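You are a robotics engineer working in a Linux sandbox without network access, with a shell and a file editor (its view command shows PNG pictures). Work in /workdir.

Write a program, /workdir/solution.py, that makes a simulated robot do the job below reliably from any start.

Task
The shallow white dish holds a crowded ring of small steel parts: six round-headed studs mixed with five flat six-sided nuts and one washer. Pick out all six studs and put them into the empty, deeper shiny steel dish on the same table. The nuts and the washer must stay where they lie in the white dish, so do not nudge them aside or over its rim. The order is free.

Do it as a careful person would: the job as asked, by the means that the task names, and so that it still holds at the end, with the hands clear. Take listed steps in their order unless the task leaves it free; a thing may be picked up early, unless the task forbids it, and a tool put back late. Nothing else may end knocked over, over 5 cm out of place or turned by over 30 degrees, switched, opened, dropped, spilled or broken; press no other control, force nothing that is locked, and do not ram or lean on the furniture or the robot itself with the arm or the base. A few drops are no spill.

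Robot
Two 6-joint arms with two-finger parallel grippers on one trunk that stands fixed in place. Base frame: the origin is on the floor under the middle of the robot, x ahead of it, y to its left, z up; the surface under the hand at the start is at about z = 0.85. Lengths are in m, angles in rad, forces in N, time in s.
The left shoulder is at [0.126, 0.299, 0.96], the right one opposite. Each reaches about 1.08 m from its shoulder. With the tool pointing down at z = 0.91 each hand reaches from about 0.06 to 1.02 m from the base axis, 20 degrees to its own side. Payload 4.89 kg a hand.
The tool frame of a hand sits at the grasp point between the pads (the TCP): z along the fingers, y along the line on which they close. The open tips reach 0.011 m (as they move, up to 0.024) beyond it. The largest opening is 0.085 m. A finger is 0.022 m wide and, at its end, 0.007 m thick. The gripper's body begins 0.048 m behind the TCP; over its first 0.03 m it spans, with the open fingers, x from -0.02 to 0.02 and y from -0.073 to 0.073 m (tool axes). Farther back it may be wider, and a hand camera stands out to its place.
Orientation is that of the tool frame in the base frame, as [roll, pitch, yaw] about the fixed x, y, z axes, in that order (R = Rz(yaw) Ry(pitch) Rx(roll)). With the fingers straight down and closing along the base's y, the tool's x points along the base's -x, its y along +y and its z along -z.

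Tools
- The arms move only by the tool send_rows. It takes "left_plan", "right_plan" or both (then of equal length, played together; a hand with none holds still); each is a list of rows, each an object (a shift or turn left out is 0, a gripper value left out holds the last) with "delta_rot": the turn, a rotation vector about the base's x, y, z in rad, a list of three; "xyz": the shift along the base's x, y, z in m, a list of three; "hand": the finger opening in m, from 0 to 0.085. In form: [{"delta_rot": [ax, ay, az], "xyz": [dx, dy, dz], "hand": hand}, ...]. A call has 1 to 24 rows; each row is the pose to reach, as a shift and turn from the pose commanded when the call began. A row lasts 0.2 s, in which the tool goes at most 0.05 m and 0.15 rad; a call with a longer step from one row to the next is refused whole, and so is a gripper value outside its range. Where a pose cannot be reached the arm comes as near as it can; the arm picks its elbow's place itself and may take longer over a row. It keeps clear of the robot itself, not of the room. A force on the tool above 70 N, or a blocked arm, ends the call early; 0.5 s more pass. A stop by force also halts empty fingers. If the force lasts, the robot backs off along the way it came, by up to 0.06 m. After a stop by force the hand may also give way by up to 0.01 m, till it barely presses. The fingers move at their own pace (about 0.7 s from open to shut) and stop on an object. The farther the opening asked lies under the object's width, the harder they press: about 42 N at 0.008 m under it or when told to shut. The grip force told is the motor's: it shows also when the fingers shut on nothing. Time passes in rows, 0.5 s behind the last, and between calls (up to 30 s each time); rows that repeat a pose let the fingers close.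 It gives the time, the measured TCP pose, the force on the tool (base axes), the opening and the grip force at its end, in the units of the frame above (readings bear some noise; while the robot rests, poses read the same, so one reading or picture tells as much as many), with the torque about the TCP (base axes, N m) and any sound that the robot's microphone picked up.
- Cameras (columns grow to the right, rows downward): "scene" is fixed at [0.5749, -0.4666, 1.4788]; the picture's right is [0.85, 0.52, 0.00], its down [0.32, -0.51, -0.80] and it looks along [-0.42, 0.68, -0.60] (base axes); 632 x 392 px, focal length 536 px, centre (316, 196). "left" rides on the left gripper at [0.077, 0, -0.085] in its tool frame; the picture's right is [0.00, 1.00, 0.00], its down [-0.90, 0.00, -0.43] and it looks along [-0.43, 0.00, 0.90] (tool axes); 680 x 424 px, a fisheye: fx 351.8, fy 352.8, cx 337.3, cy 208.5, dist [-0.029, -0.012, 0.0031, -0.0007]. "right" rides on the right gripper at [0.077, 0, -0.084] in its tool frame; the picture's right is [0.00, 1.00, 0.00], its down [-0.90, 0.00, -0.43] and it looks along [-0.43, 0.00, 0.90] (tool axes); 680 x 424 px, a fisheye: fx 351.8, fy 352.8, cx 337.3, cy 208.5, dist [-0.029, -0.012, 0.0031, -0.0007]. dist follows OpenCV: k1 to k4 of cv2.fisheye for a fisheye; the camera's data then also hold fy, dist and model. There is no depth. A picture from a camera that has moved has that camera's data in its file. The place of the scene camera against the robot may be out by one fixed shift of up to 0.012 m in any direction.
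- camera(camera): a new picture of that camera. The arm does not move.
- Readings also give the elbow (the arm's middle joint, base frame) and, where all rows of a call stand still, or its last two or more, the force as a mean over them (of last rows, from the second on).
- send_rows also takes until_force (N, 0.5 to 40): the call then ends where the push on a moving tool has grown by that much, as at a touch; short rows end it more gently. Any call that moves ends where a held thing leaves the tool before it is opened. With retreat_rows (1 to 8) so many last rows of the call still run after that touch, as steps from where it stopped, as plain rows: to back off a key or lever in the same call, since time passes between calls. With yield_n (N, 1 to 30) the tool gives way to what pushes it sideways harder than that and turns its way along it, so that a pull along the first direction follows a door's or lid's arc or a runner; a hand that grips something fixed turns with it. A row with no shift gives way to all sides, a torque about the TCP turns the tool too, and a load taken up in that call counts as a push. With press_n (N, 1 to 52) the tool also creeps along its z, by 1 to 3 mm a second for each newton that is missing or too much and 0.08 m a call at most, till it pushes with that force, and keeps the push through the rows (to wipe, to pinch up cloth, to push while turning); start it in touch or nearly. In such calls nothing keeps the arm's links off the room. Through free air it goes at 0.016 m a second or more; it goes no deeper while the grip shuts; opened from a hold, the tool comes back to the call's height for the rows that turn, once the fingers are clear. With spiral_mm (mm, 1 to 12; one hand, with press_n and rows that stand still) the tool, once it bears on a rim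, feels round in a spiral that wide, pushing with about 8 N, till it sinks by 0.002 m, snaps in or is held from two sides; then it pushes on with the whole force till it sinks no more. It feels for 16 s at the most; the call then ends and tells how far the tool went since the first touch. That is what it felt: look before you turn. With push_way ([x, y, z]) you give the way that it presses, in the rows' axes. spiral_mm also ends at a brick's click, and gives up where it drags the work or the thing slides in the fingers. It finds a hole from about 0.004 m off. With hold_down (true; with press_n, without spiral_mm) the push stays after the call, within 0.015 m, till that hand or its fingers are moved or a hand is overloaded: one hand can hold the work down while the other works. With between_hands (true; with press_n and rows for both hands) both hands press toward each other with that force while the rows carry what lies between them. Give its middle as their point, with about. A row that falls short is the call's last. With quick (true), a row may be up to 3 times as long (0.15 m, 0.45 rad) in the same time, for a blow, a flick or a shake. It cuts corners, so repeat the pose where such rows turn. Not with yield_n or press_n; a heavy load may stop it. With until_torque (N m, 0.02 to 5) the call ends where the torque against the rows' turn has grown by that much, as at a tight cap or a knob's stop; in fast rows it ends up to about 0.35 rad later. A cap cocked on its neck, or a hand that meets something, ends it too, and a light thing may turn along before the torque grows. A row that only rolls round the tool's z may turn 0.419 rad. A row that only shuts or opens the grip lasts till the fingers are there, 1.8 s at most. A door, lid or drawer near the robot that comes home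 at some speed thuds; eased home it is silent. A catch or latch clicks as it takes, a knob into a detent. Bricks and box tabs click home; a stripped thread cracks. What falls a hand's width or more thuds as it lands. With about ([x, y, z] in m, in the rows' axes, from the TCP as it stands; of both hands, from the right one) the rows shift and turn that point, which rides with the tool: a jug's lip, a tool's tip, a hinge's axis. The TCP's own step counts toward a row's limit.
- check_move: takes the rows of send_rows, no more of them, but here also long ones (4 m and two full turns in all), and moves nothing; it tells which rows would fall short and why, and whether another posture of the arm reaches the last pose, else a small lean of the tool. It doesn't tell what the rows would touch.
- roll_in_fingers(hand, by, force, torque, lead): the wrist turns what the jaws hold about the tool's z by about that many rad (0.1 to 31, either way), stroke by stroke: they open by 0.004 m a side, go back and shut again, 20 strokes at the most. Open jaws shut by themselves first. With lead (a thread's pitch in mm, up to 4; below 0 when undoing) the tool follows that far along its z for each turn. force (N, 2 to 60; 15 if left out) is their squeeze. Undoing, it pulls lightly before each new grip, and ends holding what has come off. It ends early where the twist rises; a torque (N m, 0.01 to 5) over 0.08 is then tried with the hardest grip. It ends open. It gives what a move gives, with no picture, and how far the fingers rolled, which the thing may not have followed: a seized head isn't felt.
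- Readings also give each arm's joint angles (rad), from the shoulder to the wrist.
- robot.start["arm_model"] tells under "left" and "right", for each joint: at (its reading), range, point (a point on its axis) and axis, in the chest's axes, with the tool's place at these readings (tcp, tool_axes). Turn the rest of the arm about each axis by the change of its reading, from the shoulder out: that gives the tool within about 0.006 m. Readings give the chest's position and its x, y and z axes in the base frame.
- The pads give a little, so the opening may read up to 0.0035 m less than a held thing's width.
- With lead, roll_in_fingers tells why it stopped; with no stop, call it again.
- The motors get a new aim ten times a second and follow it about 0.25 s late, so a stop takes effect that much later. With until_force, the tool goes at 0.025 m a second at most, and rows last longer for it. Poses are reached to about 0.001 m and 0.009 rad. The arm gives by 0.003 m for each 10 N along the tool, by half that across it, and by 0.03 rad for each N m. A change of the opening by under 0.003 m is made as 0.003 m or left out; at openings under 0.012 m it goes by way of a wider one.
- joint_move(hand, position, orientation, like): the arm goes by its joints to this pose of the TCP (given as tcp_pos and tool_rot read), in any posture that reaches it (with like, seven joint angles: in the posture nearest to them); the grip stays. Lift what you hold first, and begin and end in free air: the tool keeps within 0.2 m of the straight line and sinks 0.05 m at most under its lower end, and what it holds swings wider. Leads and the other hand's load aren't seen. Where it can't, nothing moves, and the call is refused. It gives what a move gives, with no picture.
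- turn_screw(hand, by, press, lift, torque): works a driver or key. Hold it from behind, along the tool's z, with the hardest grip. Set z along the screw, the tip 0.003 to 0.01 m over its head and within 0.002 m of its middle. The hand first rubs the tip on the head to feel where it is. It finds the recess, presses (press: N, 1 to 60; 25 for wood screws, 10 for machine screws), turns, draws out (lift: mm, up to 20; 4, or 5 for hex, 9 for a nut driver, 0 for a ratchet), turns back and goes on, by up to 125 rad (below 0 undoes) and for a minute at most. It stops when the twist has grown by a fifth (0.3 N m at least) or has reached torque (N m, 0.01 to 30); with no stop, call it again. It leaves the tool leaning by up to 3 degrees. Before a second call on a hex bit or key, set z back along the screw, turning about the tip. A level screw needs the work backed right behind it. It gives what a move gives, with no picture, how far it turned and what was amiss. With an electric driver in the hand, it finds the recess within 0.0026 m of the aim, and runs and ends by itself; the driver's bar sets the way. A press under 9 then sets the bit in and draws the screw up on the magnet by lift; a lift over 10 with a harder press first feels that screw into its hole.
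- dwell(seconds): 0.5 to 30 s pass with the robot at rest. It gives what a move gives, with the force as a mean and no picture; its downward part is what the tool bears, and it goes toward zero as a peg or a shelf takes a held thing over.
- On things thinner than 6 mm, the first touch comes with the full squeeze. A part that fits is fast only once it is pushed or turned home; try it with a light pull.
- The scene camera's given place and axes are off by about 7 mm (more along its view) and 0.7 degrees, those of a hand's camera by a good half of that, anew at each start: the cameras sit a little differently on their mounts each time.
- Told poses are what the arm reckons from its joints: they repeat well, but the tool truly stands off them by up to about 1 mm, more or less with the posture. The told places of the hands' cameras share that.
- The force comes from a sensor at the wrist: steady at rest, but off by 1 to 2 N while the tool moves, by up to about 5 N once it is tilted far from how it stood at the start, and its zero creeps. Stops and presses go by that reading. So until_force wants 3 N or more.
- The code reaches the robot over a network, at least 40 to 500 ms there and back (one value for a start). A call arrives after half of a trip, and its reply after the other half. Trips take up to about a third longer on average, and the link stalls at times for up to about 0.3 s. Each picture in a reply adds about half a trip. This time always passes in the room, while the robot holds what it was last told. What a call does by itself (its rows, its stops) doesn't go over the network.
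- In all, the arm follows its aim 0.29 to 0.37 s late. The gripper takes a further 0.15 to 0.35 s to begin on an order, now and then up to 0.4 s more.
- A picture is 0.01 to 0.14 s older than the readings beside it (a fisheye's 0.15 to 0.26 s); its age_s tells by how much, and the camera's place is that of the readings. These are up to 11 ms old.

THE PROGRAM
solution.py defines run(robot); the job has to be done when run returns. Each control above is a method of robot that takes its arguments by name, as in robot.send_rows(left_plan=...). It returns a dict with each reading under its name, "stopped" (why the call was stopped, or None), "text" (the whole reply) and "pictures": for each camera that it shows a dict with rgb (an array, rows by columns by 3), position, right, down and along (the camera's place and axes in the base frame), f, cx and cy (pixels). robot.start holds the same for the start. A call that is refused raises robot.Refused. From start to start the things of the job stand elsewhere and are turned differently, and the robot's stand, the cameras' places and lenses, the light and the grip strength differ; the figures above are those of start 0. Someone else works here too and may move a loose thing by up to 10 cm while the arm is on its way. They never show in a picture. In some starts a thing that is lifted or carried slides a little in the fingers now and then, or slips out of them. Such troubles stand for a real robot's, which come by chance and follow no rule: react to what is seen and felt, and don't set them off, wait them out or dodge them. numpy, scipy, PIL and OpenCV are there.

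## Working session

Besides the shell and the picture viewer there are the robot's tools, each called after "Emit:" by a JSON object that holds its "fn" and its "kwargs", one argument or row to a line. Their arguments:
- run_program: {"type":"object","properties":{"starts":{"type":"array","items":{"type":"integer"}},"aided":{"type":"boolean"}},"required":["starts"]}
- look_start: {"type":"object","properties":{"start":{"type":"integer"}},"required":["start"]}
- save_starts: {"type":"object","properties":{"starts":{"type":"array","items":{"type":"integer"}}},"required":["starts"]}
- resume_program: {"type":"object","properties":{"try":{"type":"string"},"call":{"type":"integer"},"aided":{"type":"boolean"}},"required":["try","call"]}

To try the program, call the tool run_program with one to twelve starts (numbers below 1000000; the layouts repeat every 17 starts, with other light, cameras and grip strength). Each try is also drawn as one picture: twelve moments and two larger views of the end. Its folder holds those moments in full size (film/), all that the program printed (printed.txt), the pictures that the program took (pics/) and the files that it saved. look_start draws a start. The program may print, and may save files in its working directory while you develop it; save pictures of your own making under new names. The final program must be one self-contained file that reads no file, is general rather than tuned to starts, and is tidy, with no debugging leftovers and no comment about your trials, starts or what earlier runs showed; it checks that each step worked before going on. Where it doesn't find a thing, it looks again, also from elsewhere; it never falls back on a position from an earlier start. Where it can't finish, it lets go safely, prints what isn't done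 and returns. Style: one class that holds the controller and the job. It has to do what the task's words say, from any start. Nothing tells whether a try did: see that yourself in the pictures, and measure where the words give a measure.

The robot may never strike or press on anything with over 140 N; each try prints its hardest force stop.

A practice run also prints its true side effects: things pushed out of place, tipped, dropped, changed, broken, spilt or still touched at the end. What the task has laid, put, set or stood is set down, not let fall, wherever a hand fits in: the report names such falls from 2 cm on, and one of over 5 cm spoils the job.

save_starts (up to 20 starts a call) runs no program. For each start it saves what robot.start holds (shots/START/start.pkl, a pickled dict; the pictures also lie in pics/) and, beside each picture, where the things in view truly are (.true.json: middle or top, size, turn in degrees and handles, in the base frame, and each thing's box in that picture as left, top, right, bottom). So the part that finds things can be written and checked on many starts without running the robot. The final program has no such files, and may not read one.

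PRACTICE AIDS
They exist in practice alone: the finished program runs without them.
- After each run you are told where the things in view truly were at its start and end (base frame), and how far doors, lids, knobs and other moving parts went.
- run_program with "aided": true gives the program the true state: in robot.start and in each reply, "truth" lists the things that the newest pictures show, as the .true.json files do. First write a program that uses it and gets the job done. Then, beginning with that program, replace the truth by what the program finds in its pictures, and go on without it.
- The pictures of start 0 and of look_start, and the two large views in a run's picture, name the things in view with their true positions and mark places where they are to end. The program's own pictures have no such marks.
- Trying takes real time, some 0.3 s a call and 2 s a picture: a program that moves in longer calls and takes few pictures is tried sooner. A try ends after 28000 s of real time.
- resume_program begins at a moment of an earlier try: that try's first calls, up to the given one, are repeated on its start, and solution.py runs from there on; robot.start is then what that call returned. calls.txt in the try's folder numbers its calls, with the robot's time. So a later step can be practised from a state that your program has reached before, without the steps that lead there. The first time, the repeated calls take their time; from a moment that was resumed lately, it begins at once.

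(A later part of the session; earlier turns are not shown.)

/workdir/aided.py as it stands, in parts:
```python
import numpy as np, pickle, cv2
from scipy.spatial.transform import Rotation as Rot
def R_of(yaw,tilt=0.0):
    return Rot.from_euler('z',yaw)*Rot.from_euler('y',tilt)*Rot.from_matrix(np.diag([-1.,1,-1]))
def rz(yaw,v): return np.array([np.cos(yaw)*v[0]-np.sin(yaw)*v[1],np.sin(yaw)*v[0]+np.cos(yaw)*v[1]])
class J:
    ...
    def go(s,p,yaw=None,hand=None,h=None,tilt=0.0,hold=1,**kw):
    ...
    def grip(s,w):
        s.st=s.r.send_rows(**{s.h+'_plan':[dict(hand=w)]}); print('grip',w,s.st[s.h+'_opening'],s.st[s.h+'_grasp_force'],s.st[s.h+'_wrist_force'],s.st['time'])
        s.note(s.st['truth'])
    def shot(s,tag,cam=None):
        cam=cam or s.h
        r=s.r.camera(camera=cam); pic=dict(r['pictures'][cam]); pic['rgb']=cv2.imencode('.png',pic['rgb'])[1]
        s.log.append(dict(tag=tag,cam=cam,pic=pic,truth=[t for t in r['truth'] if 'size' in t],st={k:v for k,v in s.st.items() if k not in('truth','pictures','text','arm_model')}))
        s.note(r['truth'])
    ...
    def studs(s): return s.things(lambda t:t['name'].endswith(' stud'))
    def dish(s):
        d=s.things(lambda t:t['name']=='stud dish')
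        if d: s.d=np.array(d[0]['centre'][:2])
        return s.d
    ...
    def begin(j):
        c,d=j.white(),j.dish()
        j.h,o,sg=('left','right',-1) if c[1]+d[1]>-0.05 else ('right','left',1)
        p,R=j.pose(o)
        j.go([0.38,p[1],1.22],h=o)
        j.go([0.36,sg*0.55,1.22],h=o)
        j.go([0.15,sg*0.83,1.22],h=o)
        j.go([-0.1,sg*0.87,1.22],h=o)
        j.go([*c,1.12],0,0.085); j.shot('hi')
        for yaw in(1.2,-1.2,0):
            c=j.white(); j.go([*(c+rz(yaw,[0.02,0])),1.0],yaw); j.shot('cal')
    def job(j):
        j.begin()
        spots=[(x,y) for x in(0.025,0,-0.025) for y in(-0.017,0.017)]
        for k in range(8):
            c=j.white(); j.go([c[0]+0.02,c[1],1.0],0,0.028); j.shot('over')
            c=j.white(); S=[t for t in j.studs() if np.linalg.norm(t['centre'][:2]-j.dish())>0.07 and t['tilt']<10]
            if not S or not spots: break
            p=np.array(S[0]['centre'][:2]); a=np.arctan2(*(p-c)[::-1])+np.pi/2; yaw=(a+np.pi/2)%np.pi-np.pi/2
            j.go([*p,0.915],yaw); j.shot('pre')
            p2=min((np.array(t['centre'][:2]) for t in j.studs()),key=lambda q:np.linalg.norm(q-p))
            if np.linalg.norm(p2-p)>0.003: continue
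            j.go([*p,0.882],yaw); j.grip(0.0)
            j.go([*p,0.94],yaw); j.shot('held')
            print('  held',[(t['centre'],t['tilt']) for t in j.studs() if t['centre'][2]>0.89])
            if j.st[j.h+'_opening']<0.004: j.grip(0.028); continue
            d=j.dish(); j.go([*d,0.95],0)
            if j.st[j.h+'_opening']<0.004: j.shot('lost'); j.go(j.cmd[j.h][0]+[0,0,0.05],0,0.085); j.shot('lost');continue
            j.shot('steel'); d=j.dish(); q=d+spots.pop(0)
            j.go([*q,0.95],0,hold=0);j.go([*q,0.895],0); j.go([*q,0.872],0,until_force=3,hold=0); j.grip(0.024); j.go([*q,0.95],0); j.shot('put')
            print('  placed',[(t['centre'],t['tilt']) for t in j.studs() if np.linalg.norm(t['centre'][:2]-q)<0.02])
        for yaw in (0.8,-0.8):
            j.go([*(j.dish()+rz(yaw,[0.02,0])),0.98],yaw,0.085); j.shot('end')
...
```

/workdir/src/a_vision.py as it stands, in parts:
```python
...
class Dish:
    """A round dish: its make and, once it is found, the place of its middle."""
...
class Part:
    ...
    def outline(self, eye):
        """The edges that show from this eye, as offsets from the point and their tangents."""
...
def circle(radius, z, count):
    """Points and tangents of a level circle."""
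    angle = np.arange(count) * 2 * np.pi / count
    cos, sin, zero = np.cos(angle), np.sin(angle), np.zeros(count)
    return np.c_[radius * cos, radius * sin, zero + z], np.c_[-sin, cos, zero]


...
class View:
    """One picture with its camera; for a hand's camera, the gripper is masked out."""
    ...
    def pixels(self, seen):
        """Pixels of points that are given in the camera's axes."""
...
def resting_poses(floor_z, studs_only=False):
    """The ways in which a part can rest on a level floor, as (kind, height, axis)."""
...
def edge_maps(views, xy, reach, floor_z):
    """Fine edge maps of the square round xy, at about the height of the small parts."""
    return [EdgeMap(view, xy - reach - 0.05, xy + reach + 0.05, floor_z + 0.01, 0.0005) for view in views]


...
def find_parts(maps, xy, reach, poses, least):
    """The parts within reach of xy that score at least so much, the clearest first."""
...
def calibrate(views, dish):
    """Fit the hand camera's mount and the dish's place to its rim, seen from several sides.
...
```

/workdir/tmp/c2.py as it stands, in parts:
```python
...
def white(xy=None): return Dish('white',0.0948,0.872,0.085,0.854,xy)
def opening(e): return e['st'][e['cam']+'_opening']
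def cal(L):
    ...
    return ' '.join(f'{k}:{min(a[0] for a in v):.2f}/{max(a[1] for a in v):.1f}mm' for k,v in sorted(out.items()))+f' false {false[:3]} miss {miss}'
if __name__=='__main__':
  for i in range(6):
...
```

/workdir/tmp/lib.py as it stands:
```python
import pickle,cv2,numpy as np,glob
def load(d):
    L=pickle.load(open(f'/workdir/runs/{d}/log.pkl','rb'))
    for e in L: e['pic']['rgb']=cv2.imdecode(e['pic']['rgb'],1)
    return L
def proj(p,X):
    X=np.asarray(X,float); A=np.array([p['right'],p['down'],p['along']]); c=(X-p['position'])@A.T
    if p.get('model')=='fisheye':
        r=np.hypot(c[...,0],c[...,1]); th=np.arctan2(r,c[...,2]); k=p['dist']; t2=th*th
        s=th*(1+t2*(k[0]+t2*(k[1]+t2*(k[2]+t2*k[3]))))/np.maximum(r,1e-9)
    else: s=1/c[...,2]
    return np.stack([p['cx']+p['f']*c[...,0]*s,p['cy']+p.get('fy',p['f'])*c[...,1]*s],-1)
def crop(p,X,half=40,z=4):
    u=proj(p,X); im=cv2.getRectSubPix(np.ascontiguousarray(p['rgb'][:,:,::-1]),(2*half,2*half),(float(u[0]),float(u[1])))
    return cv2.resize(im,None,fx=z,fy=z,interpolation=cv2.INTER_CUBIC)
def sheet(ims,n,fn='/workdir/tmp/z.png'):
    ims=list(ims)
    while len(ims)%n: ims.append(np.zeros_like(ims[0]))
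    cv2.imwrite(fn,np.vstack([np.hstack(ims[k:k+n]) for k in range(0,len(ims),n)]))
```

```bash
cd /workdir
python3 - <<'E'
s=open('aided.py').read()
s=s[:s.index('    def job(j):')]
s=s.replace("import numpy as np, pickle, cv2\n","import numpy as np, pickle, cv2\nLOG=open('trace.txt','w')\ndef print(*a): LOG.write(' '.join(map(str,a))+'\\n'); LOG.flush()\n")
s=s.replace("rz(yaw,[0.02,0])),1.0]","rz(yaw,[0.008,0])),1.0]")
s+='''    def survey(j,c,tag,z=0.985):
        for yaw in(0.9,0,-0.9):
            j.go([*(c+rz(yaw,[0.01,0])),z],yaw,0.085); j.shot(tag); j.log[-1]['at']=np.array(c)
    def job(j):
        j.begin(); rng=np.random.default_rng(int(abs(j.dish()[1])*1e4)+int(j.r.start['pictures']['scene']['rgb'].sum()%1000))
        for k,where in enumerate(['table','table','steel','table','white','white']):
            c=j.white(); j.go([c[0],c[1],0.97],0,0.028)
            for _ in range(3):
                S=[t for t in j.studs() if np.linalg.norm(t['centre'][:2]-c)<0.07 and t['tilt']<10]
                if not S: return
                p=np.array(S[0]['centre'][:2]); a=np.arctan2(*(p-c)[::-1])+np.pi/2; yaw=(a+np.pi/2)%np.pi-np.pi/2
                j.go([*p,0.915],yaw); j.shot('pre')
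                p2=min((np.array(t['centre'][:2]) for t in j.studs()),key=lambda q:np.linalg.norm(q-p))
                if np.linalg.norm(p2-p)<0.003: break
            j.go([*p,0.884],yaw,until_force=4); j.grip(0.0)
            j.go([*p,0.94],yaw)
            d=j.dish()
            if where=='white': a=rng.uniform(0,6.3); q=c+rz(a,[rng.uniform(0.02,0.075),0]); z=0.903
            elif where=='steel': q=d+rng.uniform(-0.015,0.015,2); z=0.91
            else:
                for _ in range(999):
                    q=np.array([rng.uniform(min(c[0],d[0])-0.02,max(c[0],d[0])+0.08),rng.uniform(d[1]-0.05,c[1]+0.15)])
                    if np.linalg.norm(q-c)>0.135 and np.linalg.norm(q-d)>0.12 and q[1]<0.4: break
                z=0.893
            yaw=rng.uniform(-1,1); tilt=0.35 if where!='steel' else 0.25
            j.go([*q,0.95],yaw,tilt=tilt); j.go([*q,z],yaw,tilt=tilt,until_force=3); j.grip(0.03); j.go([*q,0.97],0)
            j.st=j.r.dwell(seconds=4)
            j.survey(c if where=='white' else d if where=='steel' else q+rng.uniform(-0.02,0.02,2),where)
            t=min(j.studs(),key=lambda t:np.linalg.norm(t['centre'][:2]-q)); print('  dropped',where,q,t['centre'],t['tilt'])
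            j.go([*t['centre'][:2],0.925],rng.uniform(-1.3,1.3),0.028); j.shot('near'); j.go([*t['centre'][:2],0.97])
def run(robot):
    j=J(robot)
    try: j.job()
    finally: pickle.dump(j.log,open('log.pkl','wb'))
'''
open('aided2.py','w').write(s)
E
cp aided2.py solution.py
```

```text
(no output)
```

Emit:
{"fn": "run_program", "kwargs": {
  "starts": [6,7,8,9,10,11,18,30],
  "aided": true
}}

```text
start 6: the program ran to its end; ended at 266 s after 132 calls; force stops 0; side effects: none; picture: runs/005_start6/film.png
truly, at the start (base frame, m): steel stud middle [0.38, 0.072, 0.864], turned -90.0 degrees; stud dish middle [0.429, -0.079, 0.871], turned 8.0 degrees; steel stud middle [0.43, 0.101, 0.864], turned -90.0 degrees; steel stud middle [0.43, 0.159, 0.864], turned -90.0 degrees; spare stud middle [0.38, 0.188, 0.864], turned -90.0 degrees; spare stud middle [0.33, 0.159, 0.864], turned -90.0 degrees; spare stud middle [0.33, 0.101, 0.864], turned -90.0 degrees; nut middle [0.409, 0.08, 0.858], turned -90.0 degrees; nut middle [0.438, 0.13, 0.858], turned -90.0 degrees; nut middle [0.409, 0.18, 0.858], turned -90.0 degrees; nut middle [0.351, 0.18, 0.858], turned -90.0 degrees; nut middle [0.322, 0.13, 0.858], turned -90.0 degrees; washer middle [0.351, 0.08, 0.855], turned -90.0 degrees; weighing dish middle [0.38, 0.13, 0.861], turned -90.0 degrees; bezel ring middle [0.772, 0.262, 0.961], turned -90.0 degrees
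truly, at the end (base frame, m): steel stud middle [0.458, 0.266, 0.86], turned -93.0 degrees; stud dish middle [0.429, -0.079, 0.871], turned 8.0 degrees; steel stud middle [0.424, 0.269, 0.856], turned -138.0 degrees; steel stud middle [0.439, -0.071, 0.87], turned -70.0 degrees; spare stud middle [0.405, 0.25, 0.856], turned -154.0 degrees; spare stud middle [0.39, 0.155, 0.864], turned -128.0 degrees; spare stud middle [0.33, 0.102, 0.864], turned -90.0 degrees; nut middle [0.409, 0.081, 0.858], turned -90.0 degrees; nut middle [0.438, 0.131, 0.858], turned -90.0 degrees; nut middle [0.409, 0.181, 0.858], turned -90.0 degrees; nut middle [0.351, 0.181, 0.858], turned -90.0 degrees; nut middle [0.322, 0.13, 0.858], turned -90.0 degrees; washer middle [0.351, 0.081, 0.855], turned -90.0 degrees; weighing dish middle [0.38, 0.131, 0.861], turned -90.0 degrees; bezel ring middle [0.772, 0.262, 0.961], turned -90.0 degrees; fourth chain link middle [0.774, 0.001, 0.897], turned to 45.6 degrees (shut -4.0, open 46.0)
truly, parts that move: gauge button slides from 0 (shut) to 4 (open) mm: -0 at the start, -0 to -0 on the way, -0 at the end; third chain link turns from -4 (shut) to 46 (open) degrees: 44.4 at the start, 44.4 to 44.4 on the way, 44.4 at the end; fourth chain link turns from -4 (shut) to 46 (open) degrees: 45.6 at the start, 45.6 to 45.6 on the way, 45.6 at the end; fifth chain link turns from -4 (shut) to 46 (open) degrees: 45.6 at the start, 45.6 to 45.6 on the way, 45.6 at the end; top machine drawer slides from 0 (shut) to 400 (open) mm: 0 at the start, 0 to 0 on the way, 0 at the end; first chain link turns from -4 (shut) to 46 (open) degrees: 1.5 at the start, 1.5 to 1.5 on the way, 1.5 at the end; second chain link turns from -4 (shut) to 46 (open) degrees: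 -1.7 at the start, -1.7 to -1.7 on the way, -1.7 at the end; eighth chain link turns from -4 (shut) to 46 (open) degrees: 0 at the start, 0 to 0 on the way, 0 at the end

start 7: the program ran to its end; ended at 256 s after 134 calls; force stops 0; side effects: none; picture: runs/005_start7/film.png
truly, at the start (base frame, m): steel stud middle [0.38, -0.059, 0.864], turned -90.0 degrees; stud dish middle [0.338, -0.415, 0.871], turned -77.0 degrees; steel stud middle [0.43, -0.03, 0.864], turned -90.0 degrees; steel stud middle [0.43, 0.028, 0.864], turned -90.0 degrees; spare stud middle [0.38, 0.057, 0.864], turned -90.0 degrees; spare stud middle [0.33, 0.028, 0.864], turned -90.0 degrees; spare stud middle [0.33, -0.03, 0.864], turned -90.0 degrees; nut middle [0.409, -0.051, 0.858], turned -90.0 degrees; nut middle [0.438, -0.001, 0.858], turned -90.0 degrees; nut middle [0.409, 0.049, 0.858], turned -90.0 degrees; nut middle [0.351, 0.049, 0.858], turned -90.0 degrees; nut middle [0.322, -0.001, 0.858], turned -90.0 degrees; washer middle [0.351, -0.051, 0.855], turned -90.0 degrees; bezel ring middle [0.772, 0.262, 0.961], turned -90.0 degrees; weighing dish middle [0.38, -0.001, 0.861], turned -90.0 degrees; third chain link middle [0.774, -0.009, 0.923], turned to 44.4 degrees (shut -4.0, open 46.0)
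truly, at the end (base frame, m): steel stud middle [0.34, -0.256, 0.86], turned 32.0 degrees; stud dish middle [0.338, -0.415, 0.871], turned -77.0 degrees; steel stud middle [0.376, -0.165, 0.856], turned -57.0 degrees; steel stud middle [0.324, -0.424, 0.874], turned -19.0 degrees; spare stud middle [0.448, -0.136, 0.86], turned -134.0 degrees; spare stud middle [0.344, -0.011, 0.86], turned -87.0 degrees; spare stud middle [0.395, -0.044, 0.864], turned -101.0 degrees; nut middle [0.409, -0.051, 0.858], turned -90.0 degrees; nut middle [0.436, -0.001, 0.858], turned -89.0 degrees; nut middle [0.409, 0.049, 0.858], turned -90.0 degrees; nut middle [0.351, 0.049, 0.858], turned -90.0 degrees; nut middle [0.322, -0.001, 0.858], turned -90.0 degrees; washer middle [0.351, -0.051, 0.855], turned -90.0 degrees; weighing dish middle [0.38, -0.001, 0.861], turned -90.0 degrees; second chain link middle [0.774, -0.035, 0.933], turned to -1.7 degrees (shut -4.0, open 46.0); first chain link middle [0.774, -0.065, 0.933], turned to 1.5 degrees (shut -4.0, open 46.0)
truly, parts that move: third chain link turns from -4 (shut) to 46 (open) degrees: 44.4 at the start, 44.4 to 44.4 on the way, 44.4 at the end; first chain link turns from -4 (shut) to 46 (open) degrees: 1.5 at the start, 1.5 to 1.5 on the way, 1.5 at the end; second chain link turns from -4 (shut) to 46 (open) degrees: -1.7 at the start, -1.7 to -1.7 on the way, -1.7 at the end; sixth chain link turns from -4 (shut) to 46 (open) degrees: 44.5 at the start, 44.5 to 44.5 on the way, 44.5 at the end; seventh chain link turns from -4 (shut) to 46 (open) degrees: -0 at the start, -0 to -0 on the way, -0 at the end; fourth chain link turns from -4 (shut) to 46 (open) degrees: 45.6 at the start, 45.6 to 45.6 on the way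, 45.6 at the end; fifth chain link turns from -4 (shut) to 46 (open) degrees: 45.6 at the start, 45.6 to 45.6 on the way, 45.6 at the end; last chain link turns from -4 (shut) to 46 (open) degrees: -0 at the start, -0 to -0 on the way, -0 at the end

start 8: the program ran to its end; ended at 239 s after 132 calls; force stops 0; side effects: none; picture: runs/005_start8/film.png
truly, at the start (base frame, m): steel stud middle [0.475, -0.008, 0.864], turned -90.0 degrees; stud dish middle [0.449, -0.466, 0.871], turned 76.0 degrees; steel stud middle [0.525, 0.021, 0.864], turned -90.0 degrees; steel stud middle [0.525, 0.079, 0.864], turned -90.0 degrees; spare stud middle [0.475, 0.108, 0.864], turned -90.0 degrees; spare stud middle [0.425, 0.079, 0.864], turned -90.0 degrees; spare stud middle [0.425, 0.021, 0.864], turned -90.0 degrees; nut middle [0.504, 0.0, 0.858], turned -90.0 degrees; nut middle [0.533, 0.05, 0.858], turned -90.0 degrees; nut middle [0.504, 0.1, 0.858], turned -90.0 degrees; nut middle [0.446, 0.1, 0.858], turned -90.0 degrees; nut middle [0.417, 0.05, 0.858], turned -90.0 degrees; washer middle [0.446, 0.0, 0.855], turned -90.0 degrees; bezel ring middle [0.772, 0.212, 0.961], turned -90.0 degrees; first chain link middle [0.774, -0.115, 0.933], turned to 1.5 degrees (shut -4.0, open 46.0); second chain link middle [0.774, -0.085, 0.933], turned to -1.7 degrees (shut -4.0, open 46.0)
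truly, at the end (base frame, m): steel stud middle [0.513, -0.089, 0.856], turned -172.0 degrees; stud dish middle [0.449, -0.466, 0.871], turned 76.0 degrees; steel stud middle [0.491, -0.152, 0.856], turned -73.0 degrees; steel stud middle [0.432, -0.473, 0.874], turned -48.0 degrees; spare stud middle [0.437, -0.134, 0.86], turned -98.0 degrees; spare stud middle [0.527, 0.003, 0.864], turned -112.0 degrees; spare stud middle [0.44, 0.077, 0.86], turned -119.0 degrees; nut middle [0.504, 0.0, 0.858], turned -90.0 degrees; nut middle [0.533, 0.05, 0.858], turned -90.0 degrees; nut middle [0.504, 0.1, 0.858], turned -90.0 degrees; nut middle [0.446, 0.1, 0.858], turned -90.0 degrees; nut middle [0.417, 0.05, 0.858], turned -90.0 degrees; washer middle [0.446, 0.0, 0.855], turned -90.0 degrees; weighing dish middle [0.475, 0.05, 0.861], turned -90.0 degrees; bezel ring middle [0.772, 0.212, 0.961], turned -90.0 degrees; third chain link middle [0.774, -0.059, 0.923], turned to 44.4 degrees (shut -4.0, open 46.0)
truly, parts that move: first chain link turns from -4 (shut) to 46 (open) degrees: 1.5 at the start, 1.5 to 1.5 on the way, 1.5 at the end; second chain link turns from -4 (shut) to 46 (open) degrees: -1.7 at the start, -1.7 to -1.7 on the way, -1.7 at the end; third chain link turns from -4 (shut) to 46 (open) degrees: 44.4 at the start, 44.4 to 44.4 on the way, 44.4 at the end; fourth chain link turns from -4 (shut) to 46 (open) degrees: 45.6 at the start, 45.6 to 45.6 on the way, 45.6 at the end; fifth chain link turns from -4 (shut) to 46 (open) degrees: 45.6 at the start, 45.6 to 45.6 on the way, 45.6 at the end; seventh chain link turns from -4 (shut) to 46 (open) degrees: -0 at the start, -0 to -0 on the way, -0 at the end; sixth chain link turns from -4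 (shut) to 46 (open) degrees: 44.5 at the start, 44.5 to 44.5 on the way, 44.5 at the end; eighth chain link turns from -4 (shut) to 46 (open) degrees: 0 at the start, 0 to 0 on the way, 0 at the end

start 9: the program ran to its end; ended at 255 s after 132 calls; force stops 0; side effects: none; picture: runs/005_start9/film.png
truly, at the start (base frame, m): steel stud middle [0.43, -0.066, 0.864], turned -90.0 degrees; stud dish middle [0.479, -0.356, 0.871], turned 73.0 degrees; steel stud middle [0.48, -0.037, 0.864], turned -90.0 degrees; steel stud middle [0.48, 0.021, 0.864], turned -90.0 degrees; spare stud middle [0.43, 0.05, 0.864], turned -90.0 degrees; spare stud middle [0.38, 0.021, 0.864], turned -90.0 degrees; spare stud middle [0.38, -0.037, 0.864], turned -90.0 degrees; nut middle [0.459, -0.058, 0.858], turned -90.0 degrees; nut middle [0.488, -0.008, 0.858], turned -90.0 degrees; nut middle [0.459, 0.042, 0.858], turned -90.0 degrees; nut middle [0.401, 0.042, 0.858], turned -90.0 degrees; nut middle [0.372, -0.008, 0.858], turned -90.0 degrees; washer middle [0.401, -0.058, 0.855], turned -90.0 degrees; weighing dish middle [0.43, -0.008, 0.861], turned -90.0 degrees; bezel ring middle [0.822, 0.312, 0.961], turned -90.0 degrees; third chain link middle [0.824, 0.041, 0.923], turned to 44.4 degrees (shut -4.0, open 46.0)
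truly, at the end (base frame, m): steel stud middle [0.542, 0.132, 0.86], turned -94.0 degrees; stud dish middle [0.479, -0.356, 0.871], turned 73.0 degrees; steel stud middle [0.467, -0.213, 0.856], turned -109.0 degrees; steel stud middle [0.479, -0.362, 0.874], turned -1.0 degrees; spare stud middle [0.513, 0.126, 0.86], turned -42.0 degrees; spare stud middle [0.428, -0.078, 0.86], turned -162.0 degrees; spare stud middle [0.426, 0.069, 0.864], turned -108.0 degrees; nut middle [0.459, -0.058, 0.858], turned -90.0 degrees; nut middle [0.488, -0.008, 0.858], turned -90.0 degrees; nut middle [0.459, 0.042, 0.858], turned -90.0 degrees; nut middle [0.401, 0.042, 0.858], turned -90.0 degrees; nut middle [0.372, -0.008, 0.858], turned -90.0 degrees; washer middle [0.401, -0.058, 0.855], turned -90.0 degrees; weighing dish middle [0.43, -0.008, 0.861], turned -90.0 degrees; third chain link middle [0.824, 0.041, 0.923], turned to 44.4 degrees (shut -4.0, open 46.0); second chain link middle [0.824, 0.015, 0.933], turned to -1.7 degrees (shut -4.0, open 46.0)
truly, parts that move: third chain link turns from -4 (shut) to 46 (open) degrees: 44.4 at the start, 44.4 to 44.4 on the way, 44.4 at the end; first chain link turns from -4 (shut) to 46 (open) degrees: 1.5 at the start, 1.5 to 1.5 on the way, 1.5 at the end; second chain link turns from -4 (shut) to 46 (open) degrees: -1.7 at the start, -1.7 to -1.7 on the way, -1.7 at the end; tenth chain link turns from -4 (shut) to 46 (open) degrees: 0 at the start, 0 to 0 on the way, 0 at the end; seventh chain link turns from -4 (shut) to 46 (open) degrees: -0 at the start, -0 to -0 on the way, -0 at the end; fourth chain link turns from -4 (shut) to 46 (open) degrees: 45.6 at the start, 45.6 to 45.6 on the way, 45.6 at the end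; fifth chain link turns from -4 (shut) to 46 (open) degrees: 45.6 at the start, 45.6 to 45.6 on the way, 45.6 at the end; eighth chain link turns from -4 (shut) to 46 (open) degrees: 0 at the start, 0 to 0 on the way, 0 at the end

start 10: the program ran to its end; ended at 263 s after 132 calls; force stops 0; side effects: none; picture: runs/005_start10/film.png
truly, at the start (base frame, m): steel stud middle [0.38, -0.154, 0.864], turned -90.0 degrees; stud dish middle [0.305, -0.503, 0.871], turned -68.0 degrees; steel stud middle [0.43, -0.125, 0.864], turned -90.0 degrees; steel stud middle [0.43, -0.067, 0.864], turned -90.0 degrees; spare stud middle [0.38, -0.038, 0.864], turned -90.0 degrees; spare stud middle [0.33, -0.067, 0.864], turned -90.0 degrees; spare stud middle [0.33, -0.125, 0.864], turned -90.0 degrees; nut middle [0.409, -0.146, 0.858], turned -90.0 degrees; nut middle [0.438, -0.096, 0.858], turned -90.0 degrees; nut middle [0.409, -0.046, 0.858], turned -90.0 degrees; nut middle [0.351, -0.046, 0.858], turned -90.0 degrees; nut middle [0.322, -0.096, 0.858], turned -90.0 degrees; washer middle [0.351, -0.146, 0.855], turned -90.0 degrees; left stake button middle [0.614, -0.74, 0.915], slid to -0.0 (shut 0.0, open 0.004); gauge button middle [0.54, -0.755, 0.915], slid to -0.0 (shut 0.0, open 0.004); clamp switch middle [0.603, -0.79, 0.922], turned to 0.0 degrees (shut 0.0, open 60.0)
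truly, at the end (base frame, m): steel stud middle [0.401, -0.258, 0.86], turned -138.0 degrees; stud dish middle [0.305, -0.503, 0.871], turned -68.0 degrees; steel stud middle [0.444, -0.378, 0.856], turned -90.0 degrees; steel stud middle [0.297, -0.514, 0.874], turned -24.0 degrees; spare stud middle [0.448, -0.471, 0.856], turned -90.0 degrees; spare stud middle [0.397, -0.125, 0.86], turned -73.0 degrees; spare stud middle [0.327, -0.067, 0.86], turned -51.0 degrees; nut middle [0.409, -0.146, 0.858], turned -90.0 degrees; nut middle [0.438, -0.096, 0.858], turned -90.0 degrees; nut middle [0.409, -0.046, 0.858], turned -90.0 degrees; nut middle [0.351, -0.046, 0.858], turned -90.0 degrees; nut middle [0.322, -0.096, 0.858], turned -90.0 degrees; washer middle [0.351, -0.146, 0.855], turned -90.0 degrees; weighing dish middle [0.38, -0.096, 0.861], turned -90.0 degrees; first chain link middle [0.774, -0.065, 0.933], turned to 1.5 degrees (shut -4.0, open 46.0); second chain link middle [0.774, -0.035, 0.933], turned to -1.7 degrees (shut -4.0, open 46.0)
truly, parts that move: left stake button slides from 0 (shut) to 4 (open) mm: -0 at the start, -0 to -0 on the way, -0 at the end; gauge button slides from 0 (shut) to 4 (open) mm: -0 at the start, -0 to -0 on the way, -0 at the end; clamp switch turns from 0 (shut) to 60 (open) degrees: 0 at the start, 0 to 0 on the way, 0 at the end; first chain link turns from -4 (shut) to 46 (open) degrees: 1.5 at the start, 1.5 to 1.5 on the way, 1.5 at the end; second chain link turns from -4 (shut) to 46 (open) degrees: -1.7 at the start, -1.7 to -1.7 on the way, -1.7 at the end; tenth chain link turns from -4 (shut) to 46 (open) degrees: 0 at the start, 0 to 0 on the way, 0 at the end; ninth chain link turns from -4 (shut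) to 46 (open) degrees: 0 at the start, 0 to 0 on the way, 0 at the end; eleventh chain link turns from -4 (shut) to 46 (open) degrees: -0 at the start, -0 to -0 on the way, -0 at the end

start 11: the program ran to its end; ended at 226 s after 132 calls; force stops 0; side effects: none; picture: runs/005_start11/film.png
truly, at the start (base frame, m): steel stud middle [0.38, 0.257, 0.864], turned -90.0 degrees; stud dish middle [0.332, -0.199, 0.871], turned 116.0 degrees; steel stud middle [0.43, 0.286, 0.864], turned -90.0 degrees; steel stud middle [0.43, 0.344, 0.864], turned -90.0 degrees; spare stud middle [0.38, 0.373, 0.864], turned -90.0 degrees; spare stud middle [0.33, 0.344, 0.864], turned -90.0 degrees; spare stud middle [0.33, 0.286, 0.864], turned -90.0 degrees; nut middle [0.409, 0.265, 0.858], turned -90.0 degrees; nut middle [0.438, 0.315, 0.858], turned -90.0 degrees; nut middle [0.409, 0.365, 0.858], turned -90.0 degrees; nut middle [0.351, 0.365, 0.858], turned -90.0 degrees; nut middle [0.322, 0.315, 0.858], turned -90.0 degrees; washer middle [0.351, 0.265, 0.855], turned -90.0 degrees; round part middle [0.349, 0.741, 0.884], turned -150.0 degrees; round part middle [0.516, 0.741, 0.884], turned -160.0 degrees; infeed tray middle [0.43, 0.823, 0.862], turned -90.0 degrees
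truly, at the end (base frame, m): steel stud middle [0.447, 0.04, 0.86], turned -118.0 degrees; stud dish middle [0.332, -0.199, 0.871], turned 116.0 degrees; steel stud middle [0.443, 0.029, 0.856], turned -127.0 degrees; steel stud middle [0.341, -0.193, 0.874], turned -81.0 degrees; spare stud middle [0.344, 0.008, 0.856], turned -74.0 degrees; spare stud middle [0.442, 0.333, 0.86], turned -53.0 degrees; spare stud middle [0.33, 0.286, 0.864], turned -90.0 degrees; nut middle [0.409, 0.265, 0.858], turned -90.0 degrees; nut middle [0.438, 0.315, 0.858], turned -90.0 degrees; nut middle [0.409, 0.365, 0.858], turned -90.0 degrees; nut middle [0.351, 0.365, 0.858], turned -90.0 degrees; nut middle [0.322, 0.315, 0.858], turned -90.0 degrees; washer middle [0.351, 0.265, 0.855], turned -90.0 degrees; weighing dish middle [0.38, 0.315, 0.861], turned -90.0 degrees; bezel ring middle [0.772, 0.312, 0.961], turned -90.0 degrees; round part middle [0.516, 0.741, 0.884], turned -160.0 degrees
truly, parts that move: gauge button slides from 0 (shut) to 4 (open) mm: -0 at the start, -0 to -0 on the way, -0 at the end; fourth chain link turns from -4 (shut) to 46 (open) degrees: 45.6 at the start, 45.6 to 45.6 on the way, 45.6 at the end; second chain link turns from -4 (shut) to 46 (open) degrees: -1.7 at the start, -1.7 to -1.7 on the way, -1.7 at the end; third chain link turns from -4 (shut) to 46 (open) degrees: 44.4 at the start, 44.4 to 44.4 on the way, 44.4 at the end; fifth chain link turns from -4 (shut) to 46 (open) degrees: 45.6 at the start, 45.6 to 45.6 on the way, 45.6 at the end; first chain link turns from -4 (shut) to 46 (open) degrees: 1.5 at the start, 1.5 to 1.5 on the way, 1.5 at the end; top machine drawer slides from 0 (shut) to 400 (open) mm: 0 at the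 start, 0 to 0 on the way, 0 at the end; last chain link turns from -4 (shut) to 46 (open) degrees: -0 at the start, -0 to -0 on the way, -0 at the end

start 18: the program ran to its end; ended at 239 s after 134 calls; force stops 0; side effects: none; picture: runs/005_start18/film.png
truly, at the start (base frame, m): steel stud middle [0.463, 0.042, 0.864], turned -90.0 degrees; stud dish middle [0.445, -0.266, 0.871], turned 8.0 degrees; steel stud middle [0.513, 0.071, 0.864], turned -90.0 degrees; steel stud middle [0.513, 0.129, 0.864], turned -90.0 degrees; spare stud middle [0.463, 0.158, 0.864], turned -90.0 degrees; spare stud middle [0.413, 0.129, 0.864], turned -90.0 degrees; spare stud middle [0.413, 0.071, 0.864], turned -90.0 degrees; nut middle [0.492, 0.05, 0.858], turned -90.0 degrees; nut middle [0.521, 0.1, 0.858], turned -90.0 degrees; nut middle [0.492, 0.15, 0.858], turned -90.0 degrees; nut middle [0.434, 0.15, 0.858], turned -90.0 degrees; nut middle [0.405, 0.1, 0.858], turned -90.0 degrees; washer middle [0.434, 0.05, 0.855], turned -90.0 degrees; bezel ring middle [0.772, 0.262, 0.961], turned -90.0 degrees; first chain link middle [0.774, -0.065, 0.933], turned to 1.5 degrees (shut -4.0, open 46.0); weighing dish middle [0.463, 0.1, 0.861], turned -90.0 degrees
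truly, at the end (base frame, m): steel stud middle [0.465, 0.136, 0.864], turned -93.0 degrees; stud dish middle [0.445, -0.266, 0.871], turned 8.0 degrees; steel stud middle [0.513, 0.071, 0.864], turned -90.0 degrees; steel stud middle [0.513, 0.129, 0.864], turned -90.0 degrees; spare stud middle [0.464, 0.159, 0.864], turned -91.0 degrees; spare stud middle [0.413, 0.129, 0.864], turned -90.0 degrees; spare stud middle [0.413, 0.071, 0.864], turned -90.0 degrees; nut middle [0.492, 0.05, 0.858], turned -90.0 degrees; nut middle [0.521, 0.1, 0.858], turned -90.0 degrees; nut middle [0.492, 0.15, 0.858], turned -90.0 degrees; nut middle [0.434, 0.15, 0.858], turned -90.0 degrees; nut middle [0.405, 0.1, 0.858], turned -90.0 degrees; washer middle [0.434, 0.05, 0.855], turned -90.0 degrees; weighing dish middle [0.463, 0.1, 0.861], turned -90.0 degrees; second chain link middle [0.774, -0.035, 0.933], turned to -1.7 degrees (shut -4.0, open 46.0); first chain link middle [0.774, -0.065, 0.933], turned to 1.5 degrees (shut -4.0, open 46.0)
truly, parts that move: first chain link turns from -4 (shut) to 46 (open) degrees: 1.5 at the start, 1.5 to 1.5 on the way, 1.5 at the end; second chain link turns from -4 (shut) to 46 (open) degrees: -1.7 at the start, -1.7 to -1.7 on the way, -1.7 at the end; eleventh chain link turns from -4 (shut) to 46 (open) degrees: -0 at the start, -0 to -0 on the way, -0 at the end; third chain link turns from -4 (shut) to 46 (open) degrees: 44.4 at the start, 44.4 to 44.4 on the way, 44.4 at the end; fourth chain link turns from -4 (shut) to 46 (open) degrees: 45.6 at the start, 45.6 to 45.6 on the way, 45.6 at the end; sixth chain link turns from -4 (shut) to 46 (open) degrees: 44.5 at the start, 44.5 to 44.5 on the way, 44.5 at the end;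 fifth chain link turns from -4 (shut) to 46 (open) degrees: 45.6 at the start, 45.6 to 45.6 on the way, 45.6 at the end; ninth chain link turns from -4 (shut) to 46 (open) degrees: 0 at the start, 0 to 0 on the way, 0 at the end

start 30: the program ran to its end; ended at 230 s after 132 calls; force stops 0; side effects: none; picture: runs/005_start30/film.png
truly, at the start (base frame, m): steel stud middle [0.38, 0.183, 0.864], turned -90.0 degrees; stud dish middle [0.294, -0.227, 0.871], turned -167.0 degrees; steel stud middle [0.43, 0.212, 0.864], turned -90.0 degrees; steel stud middle [0.43, 0.27, 0.864], turned -90.0 degrees; spare stud middle [0.38, 0.299, 0.864], turned -90.0 degrees; spare stud middle [0.33, 0.27, 0.864], turned -90.0 degrees; spare stud middle [0.33, 0.212, 0.864], turned -90.0 degrees; nut middle [0.409, 0.191, 0.858], turned -90.0 degrees; nut middle [0.438, 0.241, 0.858], turned -90.0 degrees; nut middle [0.409, 0.291, 0.858], turned -90.0 degrees; nut middle [0.351, 0.291, 0.858], turned -90.0 degrees; nut middle [0.322, 0.241, 0.858], turned -90.0 degrees; washer middle [0.351, 0.191, 0.855], turned -90.0 degrees; round part middle [0.349, 0.691, 0.884], turned -150.0 degrees; round part middle [0.516, 0.691, 0.884], turned -160.0 degrees; weighing dish middle [0.38, 0.241, 0.861], turned -90.0 degrees
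truly, at the end (base frame, m): steel stud middle [0.273, -0.046, 0.856], turned -114.0 degrees; stud dish middle [0.294, -0.227, 0.871], turned -167.0 degrees; steel stud middle [0.402, -0.14, 0.856], turned -168.0 degrees; steel stud middle [0.285, -0.243, 0.87], turned -33.0 degrees; spare stud middle [0.284, -0.076, 0.86], turned -58.0 degrees; spare stud middle [0.371, 0.192, 0.861], turned -83.0 degrees; spare stud middle [0.352, 0.245, 0.86], turned -89.0 degrees; nut middle [0.409, 0.191, 0.858], turned -90.0 degrees; nut middle [0.438, 0.241, 0.858], turned -90.0 degrees; nut middle [0.409, 0.291, 0.858], turned -90.0 degrees; nut middle [0.351, 0.291, 0.858], turned -90.0 degrees; nut middle [0.321, 0.241, 0.858], turned -90.0 degrees; washer middle [0.351, 0.191, 0.855], turned -90.0 degrees; weighing dish middle [0.38, 0.241, 0.861], turned -90.0 degrees; bezel ring middle [0.772, 0.262, 0.961], turned -90.0 degrees
truly, parts that move: gauge button slides from 0 (shut) to 4 (open) mm: -0 at the start, -0 to -0 on the way, -0 at the end; fourth chain link turns from -4 (shut) to 46 (open) degrees: 45.6 at the start, 45.6 to 45.6 on the way, 45.6 at the end; left cupboard door turns from 0 (shut) to 110 (open) degrees: 0 at the start, 0 to 0 on the way, 0 at the end; first chain link turns from -4 (shut) to 46 (open) degrees: 1.5 at the start, 1.5 to 1.5 on the way, 1.5 at the end; ninth chain link turns from -4 (shut) to 46 (open) degrees: 0 at the start, 0 to 0 on the way, 0 at the end; tenth chain link turns from -4 (shut) to 46 (open) degrees: 0 at the start, 0 to 0 on the way, 0 at the end; eighth chain link turns from -4 (shut) to 46 (open) degrees: 0 at the start, 0 to 0 on the way, 0 at the end; second chain link turns from -4 (shut) to 46 (open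) degrees: -1.7 at the start, -1.7 to -1.7 on the way, -1.7 at the end
```

```bash
cd /workdir; for i in 6 7 8 9 10 11 18 30; do echo "== $i"; grep -hE "^  ! " runs/005_start$i/trace.txt | grep -v "force on the tool changed" | cut -c1-200 | sort | uniq -c | head -3; grep -E "MOVED.*0\.91[45]" runs/005_start$i/trace.txt | cut -c1-100 | head -2;  grep dropped runs/005_start$i/trace.txt | awk '{printf "%s:%s ", $2, $NF}'; echo; done; sed -n 9,18p runs/005_start18/trace.txt | cut -c1-150
```

```text
== 6
table:0 table:79 steel:79 table:79 white:0 white:0 
== 7
  MOVED steel stud [0.411 0.005 0.864] 0 by 0.03 t 28.2 tcp [ 0.3801 -0.0584  0.9153]
table:0 table:78 steel:0 table:0 white:79 white:45 
== 8
table:79 table:79 steel:0 table:0 white:0 white:79 
== 9
table:0 table:79 steel:0 table:0 white:79 white:0 
== 10
table:0 table:79 steel:0 table:78 white:79 white:79 
== 11
table:0 table:79 steel:0 table:79 white:0 white:79 
== 18
      2   ! ['stopped in row 2 (right hand): the held thing left the tool; the commanded pose is now the measured one']
      3   ! ['stopped in row 3 (right hand): the held thing left the tool; the commanded pose is now the measured one']
  MOVED steel stud [0.464 0.129 0.864] 0 by 0.049 t 27.1 tcp [0.4627 0.0419 0.915 ]
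table:0 table:0 steel:0 table:0 white:0 white:0 
== 30
table:0 table:79 steel:79 table:0 white:89 white:78 
go [0.463 0.1   0.97 ] err [ 0.     -0.      0.0001] [-0.004  0.002 -0.001] 25.7 0.0278 [-0.2, 0.4, 0.1]
go [0.463 0.042 0.915] err [-0.0003 -0.0001  0.    ] [-0.002  0.002 -0.001] 27.1 0.0278 [-0.5, 0.4, 0.8]
  MOVED steel stud [0.464 0.129 0.864] 0 by 0.049 t 27.1 tcp [0.4627 0.0419 0.915 ]
go [0.464 0.131 0.915] err [ 0.0001  0.0005 -0.0001] [ 0.002 -0.002  0.003] 28.9 0.0278 [-0.5, -0.9, -0.2]
  ! ["stopped in row 1 (right hand): the force on the tool changed by as much as was asked; the commanded pose now lies on the row's line, as far alon
go [0.464 0.131 0.884] err [0.0001 0.0001 0.0121] [ 0.004 -0.002  0.003] 31.1 0.0278 [0.2, 0.6, 0.4]
grip 0.0 0.0 34.9 [-0.8, 0.0, 2.2] 32.9
  ! ['stopped in row 3 (right hand): the held thing left the tool; the commanded pose is now the measured one']
go [0.464 0.131 0.94 ] err [-0.0001  0.0001 -0.0012] [-0.006  0.    -0.006] 34.0 0.0 [-0.2, -0.6, 0.1]
go [ 0.5347 -0.1138  0.95  ] err [ 0.0001 -0.      0.0002] [-0.    -0.002  0.   ] 36.6 0.0 [-2.0, 1.2, -1.2]
```

```bash
cd /workdir/tmp; cat > ev.py <<'E'
import sys,time,os; sys.path.insert(0,'../src')
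from lib import *; import a_vision as A; from a_vision import *
from multiprocessing import Pool
cv2.setNumThreads(1)
np.set_printoptions(precision=2,suppress=True,linewidth=150)
def white(xy=None): return Dish('white',0.0948,0.8725,0.085,0.854,xy)
def opening(e): return e['st'][e['cam']+'_opening']
def kind(t): return t['name'].split()[-1]
def cal(L):
    V=[View(e['pic'],opening=opening(e)) for e in L[:4]]
    c=np.mean([t['centre'][:2] for t in L[0]['truth'] if t['size'][0]<0.03],0)
    m,xy,r=calibrate(V,white(c+0.005)); return m,xy,r,c
def label(p): return p.kind+('' if p.kind!='stud' else 'L' if p.lying else 'U' if p.axis[2]>0 else 'I')
def sets(L,xy):
    out=[('white',L[1:4],xy,1)]
    for k,e in enumerate(L):
        if 'at' in e and 'at' not in L[k-1]: out.append((e['tag'],L[k:k+3],e['at'],k))
    return out
FL={'white':0.854,'table':0.85,'steel':0.864}; RE={'white':0.082,'table':0.075,'steel':0.052}
def one(d):
    L=load(d); m,xy,r,c=cal(L); rows=[]
    for tag,S,at,k in sets(L,xy):
        V=[View(e['pic'],m,opening(e)) for e in S]
        P=find_parts(edge_maps(V,at,RE[tag],FL[tag]),at,RE[tag],resting_poses(FL[tag],tag!='white'),0.15)
        T=[t for t in S[-1]['truth'] if t['size'][0]<0.03 and np.linalg.norm(t['centre'][:2]-at)<RE[tag]+0.008]
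        dishes=[(np.array(t['centre'][:2]),0.08) for t in S[-1]['truth'] if t['name']=='stud dish']+[(c,0.1)]
        off=lambda q: tag=='table' and any(np.linalg.norm(q-a)<b for a,b in dishes)
        T=[t for t in T if not off(np.array(t['centre'][:2]))]
        used=set()
        for p in P:
            if off(p.point[:2]): continue
            mid=p.point-(0.00725*p.axis if p.kind=='stud' else 0)
            ok=[j for j,t in enumerate(T) if j not in used and kind(t)==p.kind and np.linalg.norm(t['centre'][:2]-mid[:2])<0.004 and (p.kind!='stud' or abs(np.degrees(np.arccos(p.axis[2]))-t['tilt'])<40)]
            if ok: used.add(ok[0])
            rows.append((d,k,tag,'T' if ok else 'F',label(p),p.score,p))
        for j,t in enumerate(T):
            if j not in used and np.linalg.norm(t['centre'][:2]-at)<RE[tag]-0.008: rows.append((d,k,tag,'M',kind(t)+str(t['tilt']),0,t['centre']))
    return rows
def report(rows):
    for tag in FL:
        for tf in 'TF':
            for lab in('studU','studL','studI','nut','washer'):
                s=np.sort([r[5] for r in rows if r[2:5]==(tag,tf,lab)])
                if len(s): print(tag,tf,lab,len(s),*(( s[:4],'med',np.median(s).round(2)) if tf=='T' else (s[::-1][:4],)))
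    print('miss',[(r[0][4:],r[1],r[2],r[4]) for r in rows if r[3]=='M'])
if __name__=='__main__':
    D=[f'005_start{i}' for i in(6,7,8,9,10,11,18,30)]
    with Pool(2) as p: rows=sum(p.map(one,D,1),[])
    pickle.dump(rows,open('rows.pkl','wb')); report(rows)
E
cat > show.py <<'E'
from ev import *
def draw(v,parts,X,half=0.022,px=240):
    g=np.linspace(-half,half,px); P=np.stack(np.meshgrid(X[0]+g,X[1]+g,[X[2]]),-1)[:,:,0]
    im=cv2.remap(v.picture['rgb'][:,:,::-1],v.pixels((P-v.eye)@v.axes.T).astype(np.float32),None,cv2.INTER_CUBIC)
    im=cv2.normalize(im,None,0,255,cv2.NORM_MINMAX)
    for p in parts:
        r=p.point+p.outline(v.eye)[0]-v.eye; q=(v.eye+r*(X[2]-v.eye[2])/r[:,2:])[:,:2]
        for u in (q-X[:2]+half)/(2*half)*(px-1): cv2.circle(im,tuple(int(round(a)) for a in u),1,(0,0,255),-1)
    return im
def show(sel,n=6):
    ims=[];C={}
    for r in sel:
        if r[0] not in C: L=load(r[0]); C[r[0]]=(L,cal(L)[0])
        L,m=C[r[0]]
        for e in L[r[1]:r[1]+3]:
            v=View(e['pic'],m)
            im=draw(v,[] if r[3]=='M' else [r[6]],np.array(r[6]) if r[3]=='M' else r[6].point-0.007*r[6].axis*r[6].lying,px=200)
            cv2.putText(im,f'{r[0][9:]}/{r[1]} {r[3]} {r[4]} {r[5]:.2f}',(2,12),0,0.42,(0,255,0),1); ims.append(im)
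    sheet(ims,9)
E
time python3 ev.py; python3 - <<'E'
from show import *
rows=pickle.load(open('rows.pkl','rb'))
show(sorted([r for r in rows if r[3:5]==('T','studL')],key=lambda r:r[5])[:6]+[r for r in rows if r[3]=='M' and 'stud' in r[4]][:6]+sorted([r for r in rows if r[3]=='F'],key=lambda r:-r[5])[:6])
E
```

```text
white T studU 75 [0.41 0.41 0.41 0.42] med 0.61
white T studL 11 [0.32 0.35 0.37 0.37] med 0.4
white T nut 120 [0.57 0.62 0.63 0.63] med 0.82
white T washer 24 [0.24 0.27 0.27 0.27] med 0.42
white F studU 4 [0.17 0.16 0.15 0.15]
white F studL 44 [0.23 0.2  0.2  0.19]
white F studI 14 [0.24 0.23 0.22 0.21]
white F nut 2 [0.26 0.22]
table T studU 15 [0.5  0.52 0.56 0.58] med 0.62
table T studL 13 [0.26 0.26 0.26 0.28] med 0.31
table F studL 32 [0.31 0.28 0.27 0.21]
table F studI 2 [0.21 0.15]
steel T studU 5 [0.3  0.31 0.34 0.36] med 0.34
steel T studL 2 [0.26 0.27] med 0.26
miss [('start7', 31, 'white', 'stud45'), ('start8', 5, 'table', 'stud79'), ('start8', 10, 'table', 'stud79'), ('start10', 30, 'white', 'stud79'), ('start11', 20, 'table', 'stud79')]
real	7m37.235s
user	15m7.106s
sys	0m1.007s
```

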